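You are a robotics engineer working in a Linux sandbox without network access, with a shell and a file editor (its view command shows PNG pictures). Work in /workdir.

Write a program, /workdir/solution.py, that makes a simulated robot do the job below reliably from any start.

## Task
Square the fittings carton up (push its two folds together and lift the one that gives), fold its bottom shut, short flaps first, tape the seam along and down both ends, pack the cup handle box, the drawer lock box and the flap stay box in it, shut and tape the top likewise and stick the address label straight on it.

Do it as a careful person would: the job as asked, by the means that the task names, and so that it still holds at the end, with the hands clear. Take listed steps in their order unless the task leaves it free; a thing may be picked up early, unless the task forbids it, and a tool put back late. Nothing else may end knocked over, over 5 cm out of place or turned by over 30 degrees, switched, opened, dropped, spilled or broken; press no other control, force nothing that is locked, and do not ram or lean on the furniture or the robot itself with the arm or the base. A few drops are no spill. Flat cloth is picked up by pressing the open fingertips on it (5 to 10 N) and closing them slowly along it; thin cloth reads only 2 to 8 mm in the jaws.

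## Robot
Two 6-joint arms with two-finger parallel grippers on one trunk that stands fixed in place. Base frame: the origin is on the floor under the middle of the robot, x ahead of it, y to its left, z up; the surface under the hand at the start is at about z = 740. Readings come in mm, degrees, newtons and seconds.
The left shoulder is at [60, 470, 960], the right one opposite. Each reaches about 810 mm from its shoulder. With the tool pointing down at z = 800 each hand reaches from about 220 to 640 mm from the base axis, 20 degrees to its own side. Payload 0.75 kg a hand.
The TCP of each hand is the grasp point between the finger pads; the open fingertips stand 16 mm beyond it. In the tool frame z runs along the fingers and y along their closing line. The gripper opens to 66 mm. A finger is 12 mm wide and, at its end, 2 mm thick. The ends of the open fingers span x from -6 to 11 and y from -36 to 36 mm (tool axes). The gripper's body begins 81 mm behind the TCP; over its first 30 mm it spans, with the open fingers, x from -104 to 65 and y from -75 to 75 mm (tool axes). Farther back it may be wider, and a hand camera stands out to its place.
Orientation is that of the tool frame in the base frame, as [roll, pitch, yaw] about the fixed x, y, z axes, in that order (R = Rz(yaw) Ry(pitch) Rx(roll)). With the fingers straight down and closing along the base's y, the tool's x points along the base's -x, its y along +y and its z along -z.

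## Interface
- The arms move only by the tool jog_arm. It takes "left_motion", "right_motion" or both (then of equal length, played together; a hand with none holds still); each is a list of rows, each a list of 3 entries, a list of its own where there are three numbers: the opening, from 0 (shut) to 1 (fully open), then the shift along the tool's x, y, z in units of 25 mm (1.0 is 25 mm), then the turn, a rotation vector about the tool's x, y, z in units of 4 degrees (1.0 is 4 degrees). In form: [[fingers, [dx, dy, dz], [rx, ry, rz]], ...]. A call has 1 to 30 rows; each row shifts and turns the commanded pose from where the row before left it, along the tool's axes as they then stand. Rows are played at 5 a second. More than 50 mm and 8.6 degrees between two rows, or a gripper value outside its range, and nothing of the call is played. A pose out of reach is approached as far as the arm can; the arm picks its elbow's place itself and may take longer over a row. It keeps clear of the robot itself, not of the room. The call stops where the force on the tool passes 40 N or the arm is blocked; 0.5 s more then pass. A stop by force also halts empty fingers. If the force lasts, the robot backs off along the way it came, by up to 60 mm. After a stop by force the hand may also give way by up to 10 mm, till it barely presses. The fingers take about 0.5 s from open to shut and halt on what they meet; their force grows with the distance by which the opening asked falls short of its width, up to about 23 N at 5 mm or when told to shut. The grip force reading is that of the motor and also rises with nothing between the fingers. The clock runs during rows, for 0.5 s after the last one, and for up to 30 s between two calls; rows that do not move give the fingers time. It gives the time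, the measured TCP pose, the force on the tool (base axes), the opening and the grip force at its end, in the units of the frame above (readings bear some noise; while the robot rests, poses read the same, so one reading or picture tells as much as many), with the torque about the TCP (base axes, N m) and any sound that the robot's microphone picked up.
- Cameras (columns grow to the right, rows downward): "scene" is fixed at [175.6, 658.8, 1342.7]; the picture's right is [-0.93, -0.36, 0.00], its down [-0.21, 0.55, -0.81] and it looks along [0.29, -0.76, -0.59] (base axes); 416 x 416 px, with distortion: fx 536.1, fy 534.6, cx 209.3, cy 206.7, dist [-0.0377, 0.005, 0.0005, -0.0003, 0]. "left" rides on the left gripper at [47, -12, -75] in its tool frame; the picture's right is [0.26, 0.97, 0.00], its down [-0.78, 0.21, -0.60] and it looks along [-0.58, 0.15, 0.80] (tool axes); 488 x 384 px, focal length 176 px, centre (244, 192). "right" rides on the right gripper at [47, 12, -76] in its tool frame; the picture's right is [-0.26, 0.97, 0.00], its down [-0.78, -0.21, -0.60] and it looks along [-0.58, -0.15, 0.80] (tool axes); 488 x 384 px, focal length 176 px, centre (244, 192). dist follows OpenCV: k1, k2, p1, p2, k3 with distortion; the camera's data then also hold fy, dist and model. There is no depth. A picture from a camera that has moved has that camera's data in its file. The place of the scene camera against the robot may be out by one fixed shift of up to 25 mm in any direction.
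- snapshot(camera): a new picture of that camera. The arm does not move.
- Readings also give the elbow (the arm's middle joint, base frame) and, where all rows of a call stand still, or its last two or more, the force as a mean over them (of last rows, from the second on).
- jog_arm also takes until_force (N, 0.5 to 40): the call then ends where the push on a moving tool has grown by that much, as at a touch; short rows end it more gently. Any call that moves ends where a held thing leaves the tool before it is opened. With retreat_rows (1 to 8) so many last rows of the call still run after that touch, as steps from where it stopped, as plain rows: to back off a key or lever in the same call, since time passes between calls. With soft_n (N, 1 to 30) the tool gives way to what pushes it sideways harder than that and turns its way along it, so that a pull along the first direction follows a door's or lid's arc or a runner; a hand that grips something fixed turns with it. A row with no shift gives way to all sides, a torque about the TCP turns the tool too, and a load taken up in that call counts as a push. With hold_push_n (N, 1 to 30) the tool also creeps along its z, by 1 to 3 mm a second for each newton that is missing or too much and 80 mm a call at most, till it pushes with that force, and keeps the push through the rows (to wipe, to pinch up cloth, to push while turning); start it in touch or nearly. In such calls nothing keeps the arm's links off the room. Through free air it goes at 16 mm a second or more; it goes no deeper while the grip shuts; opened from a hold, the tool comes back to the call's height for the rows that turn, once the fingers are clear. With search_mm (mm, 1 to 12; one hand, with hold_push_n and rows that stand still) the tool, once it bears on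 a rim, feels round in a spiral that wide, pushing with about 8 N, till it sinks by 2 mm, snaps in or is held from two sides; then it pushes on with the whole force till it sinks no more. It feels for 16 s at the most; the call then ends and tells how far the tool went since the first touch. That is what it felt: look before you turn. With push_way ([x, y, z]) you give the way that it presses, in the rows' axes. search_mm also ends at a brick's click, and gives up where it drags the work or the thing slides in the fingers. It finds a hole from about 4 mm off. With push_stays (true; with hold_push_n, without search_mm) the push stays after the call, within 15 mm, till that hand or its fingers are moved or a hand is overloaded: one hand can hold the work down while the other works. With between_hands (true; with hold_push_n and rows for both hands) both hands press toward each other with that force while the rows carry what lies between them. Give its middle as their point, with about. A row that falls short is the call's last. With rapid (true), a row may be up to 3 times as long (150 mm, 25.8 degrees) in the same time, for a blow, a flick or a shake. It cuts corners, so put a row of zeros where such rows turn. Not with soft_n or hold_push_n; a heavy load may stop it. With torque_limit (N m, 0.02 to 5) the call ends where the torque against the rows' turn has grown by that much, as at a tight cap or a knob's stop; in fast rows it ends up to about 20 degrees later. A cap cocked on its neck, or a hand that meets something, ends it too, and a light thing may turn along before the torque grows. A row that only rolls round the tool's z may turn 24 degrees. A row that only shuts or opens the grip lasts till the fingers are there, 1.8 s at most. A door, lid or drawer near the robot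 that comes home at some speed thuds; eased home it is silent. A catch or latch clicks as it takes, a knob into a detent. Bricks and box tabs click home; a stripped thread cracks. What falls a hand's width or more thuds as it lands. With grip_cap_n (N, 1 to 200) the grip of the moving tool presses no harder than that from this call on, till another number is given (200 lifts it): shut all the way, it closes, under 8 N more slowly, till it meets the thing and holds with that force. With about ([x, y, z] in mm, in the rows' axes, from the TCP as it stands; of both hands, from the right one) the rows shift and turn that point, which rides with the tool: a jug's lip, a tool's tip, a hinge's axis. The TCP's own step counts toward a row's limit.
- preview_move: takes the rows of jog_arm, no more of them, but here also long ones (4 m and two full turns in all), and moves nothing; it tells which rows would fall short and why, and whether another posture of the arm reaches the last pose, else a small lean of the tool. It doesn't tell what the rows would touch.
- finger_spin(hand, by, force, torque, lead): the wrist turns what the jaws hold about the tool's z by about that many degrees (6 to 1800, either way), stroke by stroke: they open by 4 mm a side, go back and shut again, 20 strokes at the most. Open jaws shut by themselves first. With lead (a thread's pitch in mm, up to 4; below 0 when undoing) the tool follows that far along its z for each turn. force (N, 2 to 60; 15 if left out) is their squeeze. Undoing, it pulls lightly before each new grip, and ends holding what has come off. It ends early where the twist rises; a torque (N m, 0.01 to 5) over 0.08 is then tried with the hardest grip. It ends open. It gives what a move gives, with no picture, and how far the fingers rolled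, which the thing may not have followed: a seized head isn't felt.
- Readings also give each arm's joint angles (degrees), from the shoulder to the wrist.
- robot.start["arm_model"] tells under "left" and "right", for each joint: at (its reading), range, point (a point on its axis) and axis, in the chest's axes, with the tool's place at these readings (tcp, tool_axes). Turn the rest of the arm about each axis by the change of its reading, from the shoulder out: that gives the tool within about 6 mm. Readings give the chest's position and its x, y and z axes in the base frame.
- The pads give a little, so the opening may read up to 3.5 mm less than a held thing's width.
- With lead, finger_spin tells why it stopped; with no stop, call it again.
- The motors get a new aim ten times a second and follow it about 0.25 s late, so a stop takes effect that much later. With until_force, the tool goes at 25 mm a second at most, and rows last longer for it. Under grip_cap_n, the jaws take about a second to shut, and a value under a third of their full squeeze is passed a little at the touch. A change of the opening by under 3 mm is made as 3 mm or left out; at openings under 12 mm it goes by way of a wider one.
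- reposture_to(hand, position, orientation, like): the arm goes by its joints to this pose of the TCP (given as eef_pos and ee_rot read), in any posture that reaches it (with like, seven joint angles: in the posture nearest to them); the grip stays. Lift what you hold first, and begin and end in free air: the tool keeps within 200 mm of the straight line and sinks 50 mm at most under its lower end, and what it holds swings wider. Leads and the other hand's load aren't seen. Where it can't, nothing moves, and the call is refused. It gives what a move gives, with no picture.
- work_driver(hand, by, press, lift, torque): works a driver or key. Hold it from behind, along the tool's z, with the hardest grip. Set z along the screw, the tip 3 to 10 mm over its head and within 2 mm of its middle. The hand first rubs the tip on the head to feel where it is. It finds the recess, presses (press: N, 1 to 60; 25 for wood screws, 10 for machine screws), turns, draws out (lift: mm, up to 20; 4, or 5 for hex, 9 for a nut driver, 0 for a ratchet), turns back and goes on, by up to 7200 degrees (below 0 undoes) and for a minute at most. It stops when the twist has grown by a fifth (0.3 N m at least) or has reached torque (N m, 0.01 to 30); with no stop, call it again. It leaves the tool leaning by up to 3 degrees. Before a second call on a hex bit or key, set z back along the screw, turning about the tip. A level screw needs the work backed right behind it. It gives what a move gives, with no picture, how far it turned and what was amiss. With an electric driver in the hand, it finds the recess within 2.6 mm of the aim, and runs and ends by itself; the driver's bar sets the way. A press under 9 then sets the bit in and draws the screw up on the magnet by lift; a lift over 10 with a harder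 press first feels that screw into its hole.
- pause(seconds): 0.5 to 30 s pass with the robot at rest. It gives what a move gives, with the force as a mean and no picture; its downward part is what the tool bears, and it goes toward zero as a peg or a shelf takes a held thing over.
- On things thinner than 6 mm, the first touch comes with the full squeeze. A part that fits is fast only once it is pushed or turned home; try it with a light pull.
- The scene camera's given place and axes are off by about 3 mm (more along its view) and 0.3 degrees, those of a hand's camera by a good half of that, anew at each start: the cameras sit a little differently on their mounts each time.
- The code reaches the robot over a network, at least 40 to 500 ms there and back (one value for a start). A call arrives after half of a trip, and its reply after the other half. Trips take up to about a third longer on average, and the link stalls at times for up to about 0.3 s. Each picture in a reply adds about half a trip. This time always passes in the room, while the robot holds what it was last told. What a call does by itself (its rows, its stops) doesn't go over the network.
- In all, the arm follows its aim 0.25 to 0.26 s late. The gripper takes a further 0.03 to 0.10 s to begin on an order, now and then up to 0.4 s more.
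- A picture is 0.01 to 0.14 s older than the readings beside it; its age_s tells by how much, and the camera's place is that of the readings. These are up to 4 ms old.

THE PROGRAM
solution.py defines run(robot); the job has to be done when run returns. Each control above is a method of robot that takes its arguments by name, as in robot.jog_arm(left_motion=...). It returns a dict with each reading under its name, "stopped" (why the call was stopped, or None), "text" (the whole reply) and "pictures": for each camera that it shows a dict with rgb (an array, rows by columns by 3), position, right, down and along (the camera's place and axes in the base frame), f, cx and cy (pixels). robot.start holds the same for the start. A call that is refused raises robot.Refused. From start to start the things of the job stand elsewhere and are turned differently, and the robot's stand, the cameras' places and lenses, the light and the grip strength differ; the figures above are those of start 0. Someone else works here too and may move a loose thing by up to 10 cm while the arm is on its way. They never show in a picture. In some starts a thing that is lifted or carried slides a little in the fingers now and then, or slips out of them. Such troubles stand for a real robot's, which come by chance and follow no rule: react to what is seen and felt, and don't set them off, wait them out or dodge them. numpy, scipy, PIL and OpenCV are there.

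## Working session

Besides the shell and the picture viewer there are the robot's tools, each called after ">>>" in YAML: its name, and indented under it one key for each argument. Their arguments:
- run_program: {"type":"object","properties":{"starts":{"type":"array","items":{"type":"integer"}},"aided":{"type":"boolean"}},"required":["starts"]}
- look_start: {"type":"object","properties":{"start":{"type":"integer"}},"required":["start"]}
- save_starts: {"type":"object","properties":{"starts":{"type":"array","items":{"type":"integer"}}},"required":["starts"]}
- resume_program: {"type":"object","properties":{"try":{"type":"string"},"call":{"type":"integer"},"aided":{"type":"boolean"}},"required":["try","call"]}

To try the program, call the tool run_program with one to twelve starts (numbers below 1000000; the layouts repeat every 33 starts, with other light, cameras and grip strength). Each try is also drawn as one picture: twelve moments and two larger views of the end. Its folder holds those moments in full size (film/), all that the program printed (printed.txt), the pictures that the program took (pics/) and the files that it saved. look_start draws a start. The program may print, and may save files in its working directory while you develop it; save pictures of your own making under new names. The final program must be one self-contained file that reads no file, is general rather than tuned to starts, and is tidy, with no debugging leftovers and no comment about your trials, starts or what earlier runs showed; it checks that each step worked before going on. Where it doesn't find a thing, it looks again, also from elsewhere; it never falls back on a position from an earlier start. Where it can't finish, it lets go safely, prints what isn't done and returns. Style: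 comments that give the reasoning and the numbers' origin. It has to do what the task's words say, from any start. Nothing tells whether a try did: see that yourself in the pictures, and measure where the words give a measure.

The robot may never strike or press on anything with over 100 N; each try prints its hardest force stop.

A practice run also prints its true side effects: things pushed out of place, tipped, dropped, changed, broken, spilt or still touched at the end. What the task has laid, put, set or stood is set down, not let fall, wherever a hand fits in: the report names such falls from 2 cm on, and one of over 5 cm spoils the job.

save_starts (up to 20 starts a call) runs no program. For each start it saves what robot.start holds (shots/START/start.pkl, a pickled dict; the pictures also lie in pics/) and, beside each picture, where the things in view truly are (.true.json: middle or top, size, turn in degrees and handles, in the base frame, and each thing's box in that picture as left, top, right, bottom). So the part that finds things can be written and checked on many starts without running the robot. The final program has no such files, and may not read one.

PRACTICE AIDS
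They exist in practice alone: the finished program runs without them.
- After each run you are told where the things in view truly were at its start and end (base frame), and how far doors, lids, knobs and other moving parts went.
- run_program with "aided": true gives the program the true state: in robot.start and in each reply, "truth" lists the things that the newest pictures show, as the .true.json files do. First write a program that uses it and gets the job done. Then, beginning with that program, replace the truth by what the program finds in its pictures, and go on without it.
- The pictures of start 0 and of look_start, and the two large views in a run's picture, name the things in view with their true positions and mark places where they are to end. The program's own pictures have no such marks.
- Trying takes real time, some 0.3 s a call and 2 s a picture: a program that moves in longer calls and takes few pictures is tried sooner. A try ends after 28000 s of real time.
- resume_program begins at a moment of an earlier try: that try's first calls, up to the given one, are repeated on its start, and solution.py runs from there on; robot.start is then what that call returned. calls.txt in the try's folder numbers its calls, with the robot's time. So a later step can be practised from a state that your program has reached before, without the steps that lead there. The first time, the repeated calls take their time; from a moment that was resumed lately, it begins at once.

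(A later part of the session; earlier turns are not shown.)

```bash
cd /workdir && grep -n "^import\|^from" solution.py; echo ---; grep -n -i "open(\|truth\|pickle\|imwrite\|imread\|np.save\|np.load\|debug\|TODO\|start [0-9]\|earlier run\|trial" solution.py; echo ---; grep -n "print(" solution.py; python3 -m pyflakes solution.py 2>&1 | head; sed -n '/^def run/,$p' solution.py
```

```text
12:from contextlib import suppress
13:from functools import cache, partial
14:from itertools import combinations, islice, product
15:from typing import NamedTuple
17:import cv2
18:import numpy as np
19:from scipy.optimize import minimize
20:from scipy.sparse import csr_matrix
21:from scipy.sparse.csgraph import connected_components
22:from scipy.spatial.transform import Rotation
---
---
1071:                print(f"{step.__name__.replace('_', ' ')}: {hitch}")
1914:            print("The tape may not run in one piece along the seam and down both ends.")
2100:            print(f"The label is {abs(skew):.0f} degrees off straight.")
2194:        print(f"Stopped, for {trouble}. Not done: {', '.join(job.undone())}.")
python3.13: No module named pyflakes
def run(robot):
    job = Job(robot)
    try:
        job.prepare()
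        job.finish()
    except (Hitch, Failure) as trouble:
        job.withdraw()
        print(f"Stopped, for {trouble}. Not done: {', '.join(job.undone())}.")
```

View /workdir/runs/137_start277/film.png

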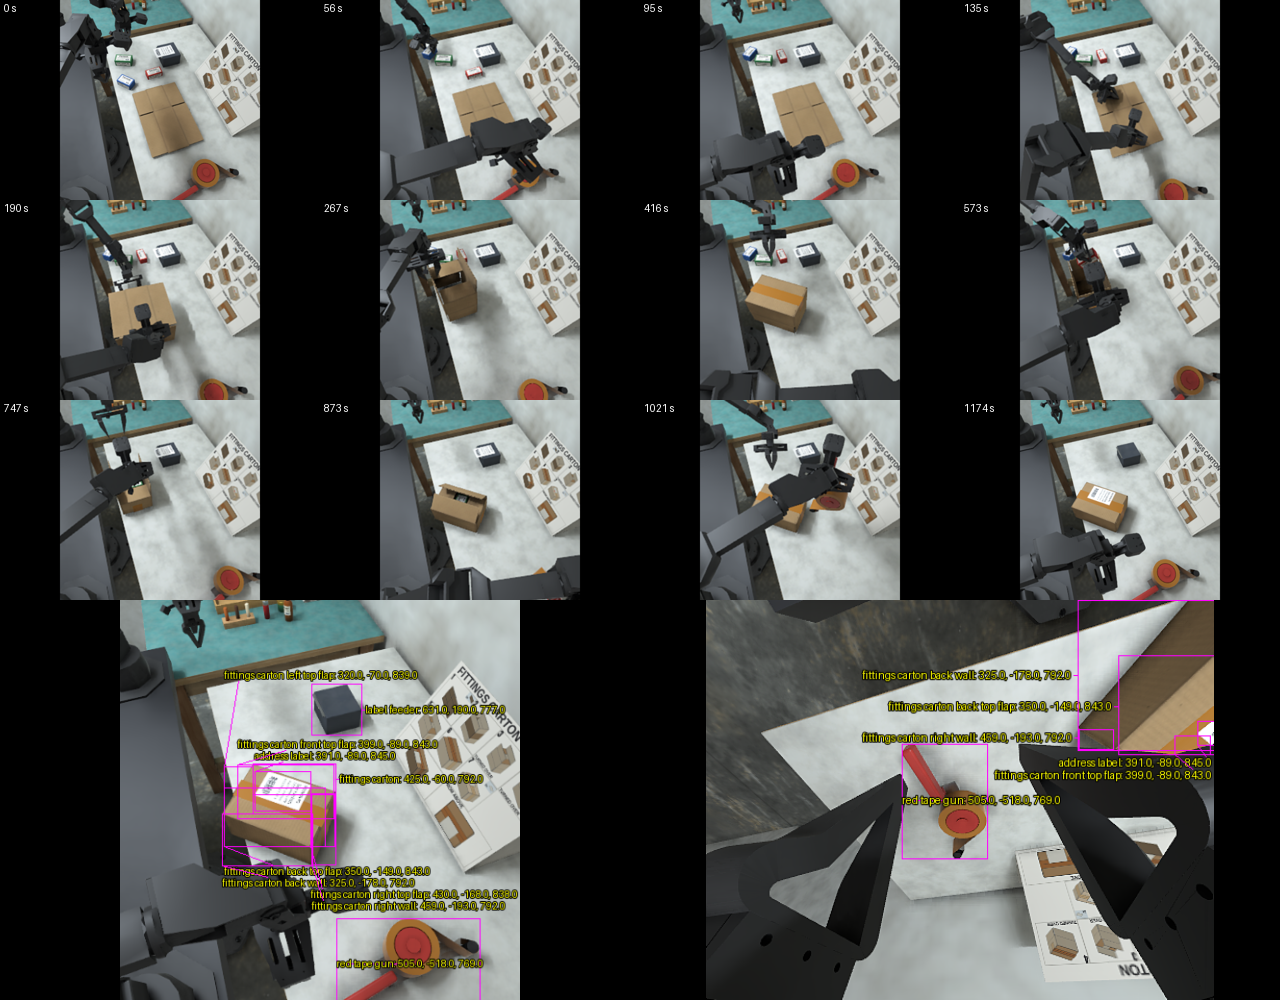

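```bash
cd /workdir && sed -n 1975,2110p solution.py
```

```text
                self.settle(arm)
        except Hitch:
            if self.body.gap(arm) > box.width - 9:
                self.rise(arm, 985)
                self.move({arm: [outside, grip.moved(Z * 90), grip.moved(Z * 15)]}, 25)
                self.move({arm: grip}, 5)
            raise
        self.perform(script[3:])

    def centre(self, box):
        """The top box has 8 mm to spare from either short flap: it is gripped again and moved to the middle."""
        arm, carton = self.left, self.carton
        way = heading(carton.yaw - 90 + wrap(box.yaw - carton.yaw + 90, 180))
        grip = Aim(box.at(z=765 + box.height) + way * (22 - (box.at() - carton.middle) @ carton.n), lean(way, 15), JAWS)
        goal = Aim(point(carton.middle + 22 * carton.n, grip.p[2]), lean(carton.n, 15), 0)
        self.guesses = (carton,)
        self.approach({arm: [grip.moved(Z * 140), grip.moved(Z * 30)]}, mm=15)
        self.move({arm: grip}, 8)
        self.grip(arm)
        self.move({arm: [grip.moved(Z * 6).opened(0), goal.moved(Z * 6)]}, 4)
        self.settle(arm)
        self.move({arm: [goal, *[goal.opened(JAWS)] * 3]}, 4)
        self.move({arm: goal.moved(Z * 140).opened(JAWS)}, 20)

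    def pack(self):
        colour = next(iter(self.boxes))
        if self.in_place([*(partial(self.stowing, colour=other) for other in self.boxes), self.folding_short], (305, -20), 90):
            box, carton = self.look_inside(colour), self.carton
            if not box:
                self.stow(colour)
            elif colour == "green" and 3.5 < abs((box.at() - carton.middle) @ carton.u) < 25 and self.centrings < 3:
                self.centrings += 1
                self.centre(box)
            else:
                del self.boxes[colour]

    def peeling(self, pitch, side):
        way, end = heading(self.label.yaw), self.label.at(-57, 0, 815)
        return [({self.left: [pinch(end + along * way + up * Z, way, tilt, gap, side) for along, up, tilt, gap in stations]}, mm) for stations, mm in (
            ([(-60, 70, pitch + 10, 26), (-25, 10, pitch, 26)], 35), ([(-10, 0, pitch, 26), (14, -1, pitch, 26)], 8),
            ([(14, -1, pitch, 0)] * 4, 8), ([(-15, 5, pitch, 0)], 5), ([(-50, 50, pitch, 0), (-70, 130, 30, 0)], 8))]

    def labelling(self, carton, side, off_middle):
        way = -carton.u
        end = carton.top + 33 * carton.n + (57 - off_middle) * way

        def lay(angle, up=0, gap=0, back=0):
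            return pinch(end - way * (100 * cos(angle) + back) + Z * (100 * sin(angle) + up), way, 50, gap, side)

        def dab(along, up, force=0, gap=0):
            return Aim(end - along * way + up * Z, lean(heading(carton.yaw - 35), 35), gap, -force * Z)

        return [({self.left: [lay(60, 50), lay(60, 30)], self.right: [dab(-70, 90), dab(-50, 60)]}, 35),
                ({self.left: [lay(angle) for angle in (60, 48, 30, 15, 7)]}, 6),
                # It droops, so its end lands about 8 short. It is held down firmly while its glue lets go of the finger.
                ({self.right: [dab(32, 30), dab(32, 14), dab(32, 2)]}, 10),
                ({self.right: [dab(32, 2, 4)]}, 10),
                ({self.left: [lay(7, 0, 13)] * 3 + [lay(7, 2, 13, 35)]}, 4),
                ({self.left: [lay(7, 80, 0, 90)]}, 30),
                # Pressed down point by point, for rubbing would drag the carton along.
                ({self.right: [dab(*station, gap) for gap, alongs in ((0, (20, 50, 80, 110)), (40, range(102, 23, -13))) for along in alongs
                               for station in ((along, 12, 0), (along, 3, 6), (along, 3, 6), (along, 12, 0))]}, 10),
                ({self.right: [dab(0, 90)]}, 30)]

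    def labelling_that_fits(self, carton, side):
        """The leaflet shows the label in the middle of a long flap; where room is short it goes nearer to the left hand."""
        return next(filter(self.fits, (self.labelling(carton, side, off) for off in ((0, 15, 30) if self.cramped else (0,)))), None)

    def peels(self):
        """The pitches and sides from which the left hand can take the label, and the room that it needs for each."""
        routes = {(pitch, side): route(self.peeling(pitch, side), self.left) for pitch in (20, 27, 35, 42) for side in (1, -1)}
        return {way: hand(aims) for room in (15, 3) for way, aims in routes.items()
                if reachable(self.left, aims, room) and self.plate.distance(hand(aims)) > 4}

    def see_label(self):
        """Whether it is on the feeder, from the front or else from either side."""
        arm, feeder, views = self.left, self.feeder, []
        self.rest(*self.arms)
        for swing, tilt, far in ((0, 15, 150), (-40, 30, 200), (40, 0, 230)):
            views += self.look({arm: self.vantage(arm, feeder.at(-40, 0, 815), feeder.yaw + swing, tilt, far)})
            with suppress(Hitch):
                found = find_feeder(views, (feeder.x - 110, feeder.x + 110), (feeder.y - 110, feeder.y + 110), feeder)
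                if label_seen(views, *found):
                    self.feeder, self.label = found
                    return True
        return False

    def peel(self, pitch, side):
        arm, script = self.left, self.peeling(pitch, side)
        self.body.enter({arm: route(script, arm)})
        self.approach(script[0][0], mm=20)
        self.perform(script[1:])

    def offer(self, side):
        """Brings the label over the carton. It can't be put down meanwhile, so after a hitch the hand keeps hold of it."""
        for _ in range(4):
            with suppress(Hitch):
                script = self.labelling_that_fits(self.carton, side) or self.labelling(self.carton, side, 0)
                self.body.enter({arm: route(script, arm) for arm in self.arms})
                self.approach(script[0][0])
                views = self.pictures(*self.arms)
                held = self.left.aim.p + (CORNERS * (100, 70, 130) + 55 * Z) @ self.left.aim.R.T
                if still_there(views, self.carton, [held]):
                    return script
                self.carton = find_carton(views, self.carton, behind=[held])
            self.cramped = True
            self.rise(self.left)
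        raise Hitch("the label can't be brought over the carton")

    def stick(self, side):
        """If the label isn't on the carton afterwards, it has come away on the finger and is between the jaws again."""
        for _ in range(3):
            script, self.guesses = self.offer(side), (self.carton,)
            self.perform(script[1:2])
            *above, touch = script[2][0][self.right]
            self.approach({self.right: above}, mm=10)
            self.perform(shifted(script[3:], {self.right: Z * self.bear({self.right: touch}, 4)[self.right]}))
            with suppress(Hitch):
                return label_skew(self.look({self.right: self.vantage(self.right, self.carton.top, self.carton.yaw, 30)}), self.carton)

    def check_label(self):
        self.guesses = (self.carton,)
        carton = self.see(behind=[self.carton.top + CORNERS * (170, 130, 2) @ turn(Z, self.carton.yaw).T])
        skew = label_skew(self.views, carton)
        if abs(skew) > 5:
            print(f"The label is {abs(skew):.0f} degrees off straight.")
        self.labelled = True

    def address(self):
        if not self.see_label():
            try:
                return self.check_label()
            except Hitch:
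                raise Failure("the address label is lost") from None
        peels = self.peels()
```

```bash
cd /workdir && grep -n -B14 -A3 "isn't in the jaws" solution.py | cut -c1-200 | head -70; grep -n -B4 "has left the fingers" solution.py | cut -c1-200; ls -d runs/*_start{267,268,270,271,272,273,275,276,277,278}
```

```text
1161-        except Hitch:
1162-            self.boxes[colour] = find_box(self.sweep(self.left), colour, self.screen)
1163-
1164-    def take(self, colour, *grip):
1165-        """Grips a box, after a last look from just above it."""
1166-        arm, box = self.left, self.boxes[colour]
1167-        self.rise(arm, 880)
1168-        self.approach({arm: [self.grip_on(box, *grip).moved(Z * up) for up in (120, 70)]})
1169-        seen = self.boxes[colour] = find_box(self.pictures(arm), colour, self.screen, box)
1170-        demand(size(np.subtract(seen, box)[:3]) < 15, f"the {BOX_NAMES[colour]} has been moved")
1171-        aim = self.grip_on(seen, *grip)
1172-        self.approach({arm: aim.moved(Z * 32)}, mm=15)
1173-        self.move({arm: aim}, mm=8, until_force=20)
1174-        self.grip(arm)
1175:        demand(abs(self.body.gap(arm) - box.width + 2) < 5, f"the {BOX_NAMES[colour]} isn't in the jaws")
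1176-
1177-    def parking(self, colour):
1178-        """Places on the left of the table, clear of the hands' work on the carton. The nearest come first,
--
1748-            for x, y, z, way, angle in ((480, -540, 790.0, -30, -80), (440, -480, 800.0, 30, -90), (450, -400, 800.0, 90, -90))]
1749-
1750-    def reaching(self, gun):
1751-        grip, way = self.gun_at(*gun.pose(), JAWS), heading(gun.yaw)
1752-        return [Aim(grip.p + 110 * Z + 35 * way, lean(way, 20, camera_up=True), JAWS), grip.moved(35 * Z), grip]
1753-
1754-    def take_gun(self):
1755-        arm, home = self.right, self.gun_home or self.gun
1756-        self.shift_gun(STAND._replace(y=min(STAND.y, home.y + 30)))   # if it lay farther out, the leaflet may stand at its head
1757-        above, near, grip = self.reaching(self.gun)
1758-        self.body.enter({arm: [above, near, grip, *sum(self.raising(self.gun), [])]})
1759-        self.approach({arm: near}, mm=20)
1760-        self.move({arm: grip}, 10, rest=2)
1761-        self.grip(arm)
1762:        demand(abs(self.body.gap(arm) - HANDLE + 2) < 5, "the tape gun isn't in the jaws")
1763-        (p, R), (tips, axes) = self.gun.pose(), self.body.pose(arm)
1764-        self.grasp = (tips - p) @ R * (1, 0, 1), R.T @ grip.R
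1765-        swing, carry = self.raising(self.gun)
272-        plan = {arm: aims + aims[-1:] * (count - len(aims)) for arm, aims in plan.items()}
273-        for _ in range(4):
274-            rows = self.lay_out(plan, mm, degrees, rest)
275-            leg = self.play(rows, options)
276:            demand(not holding or min(map(self.gap, plan)) > holding - 9, "the thing has left the fingers")
runs/137_start267
runs/137_start268
runs/137_start270
runs/137_start271
runs/137_start272
runs/137_start273
runs/137_start275
runs/137_start276
runs/137_start277
runs/137_start278
```

View /workdir/runs/137_start276/film.png

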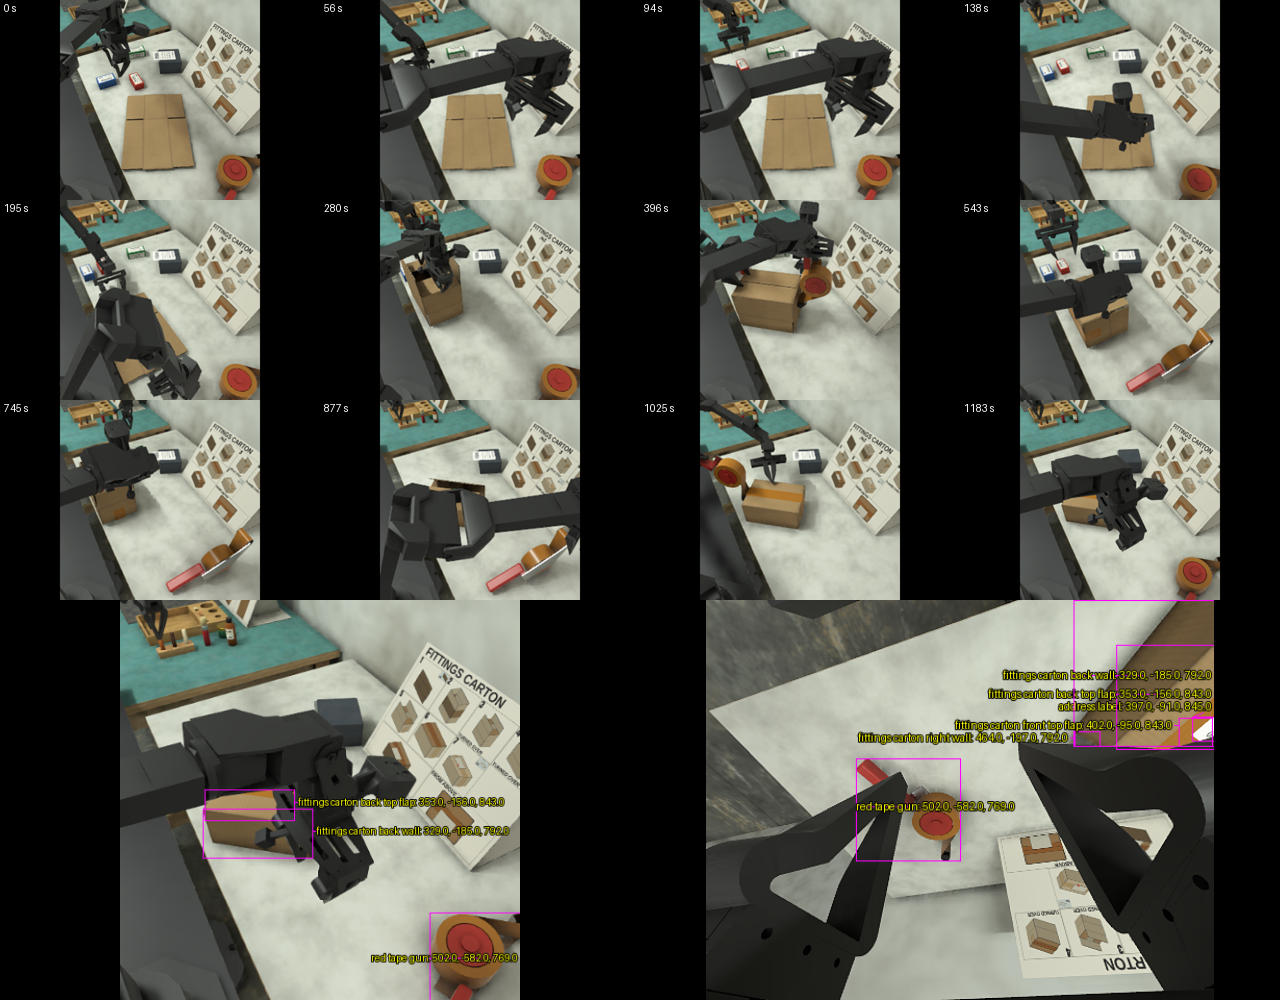

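View /workdir/runs/137_start275/film.png

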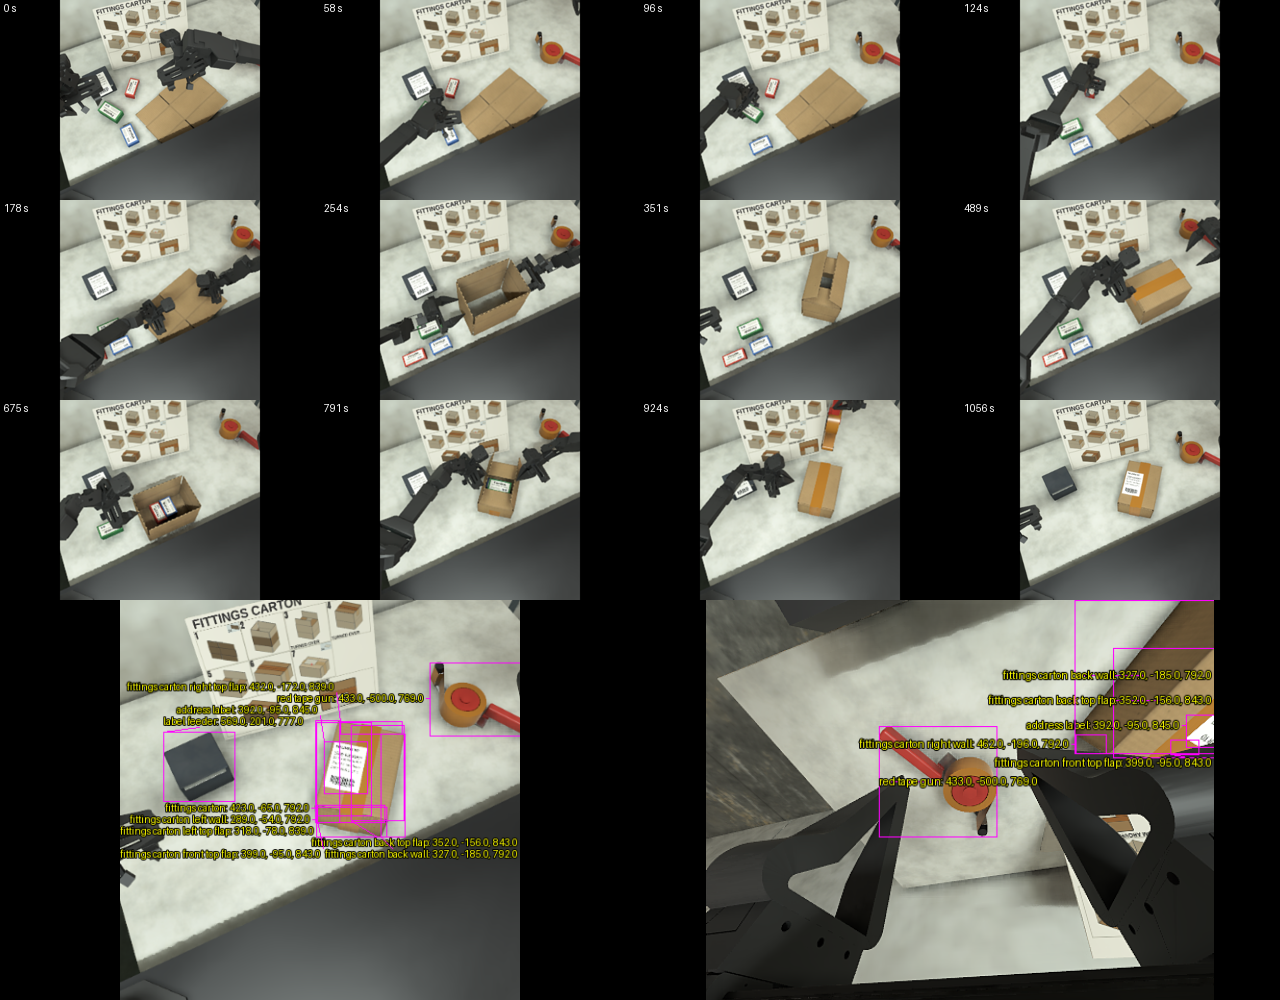

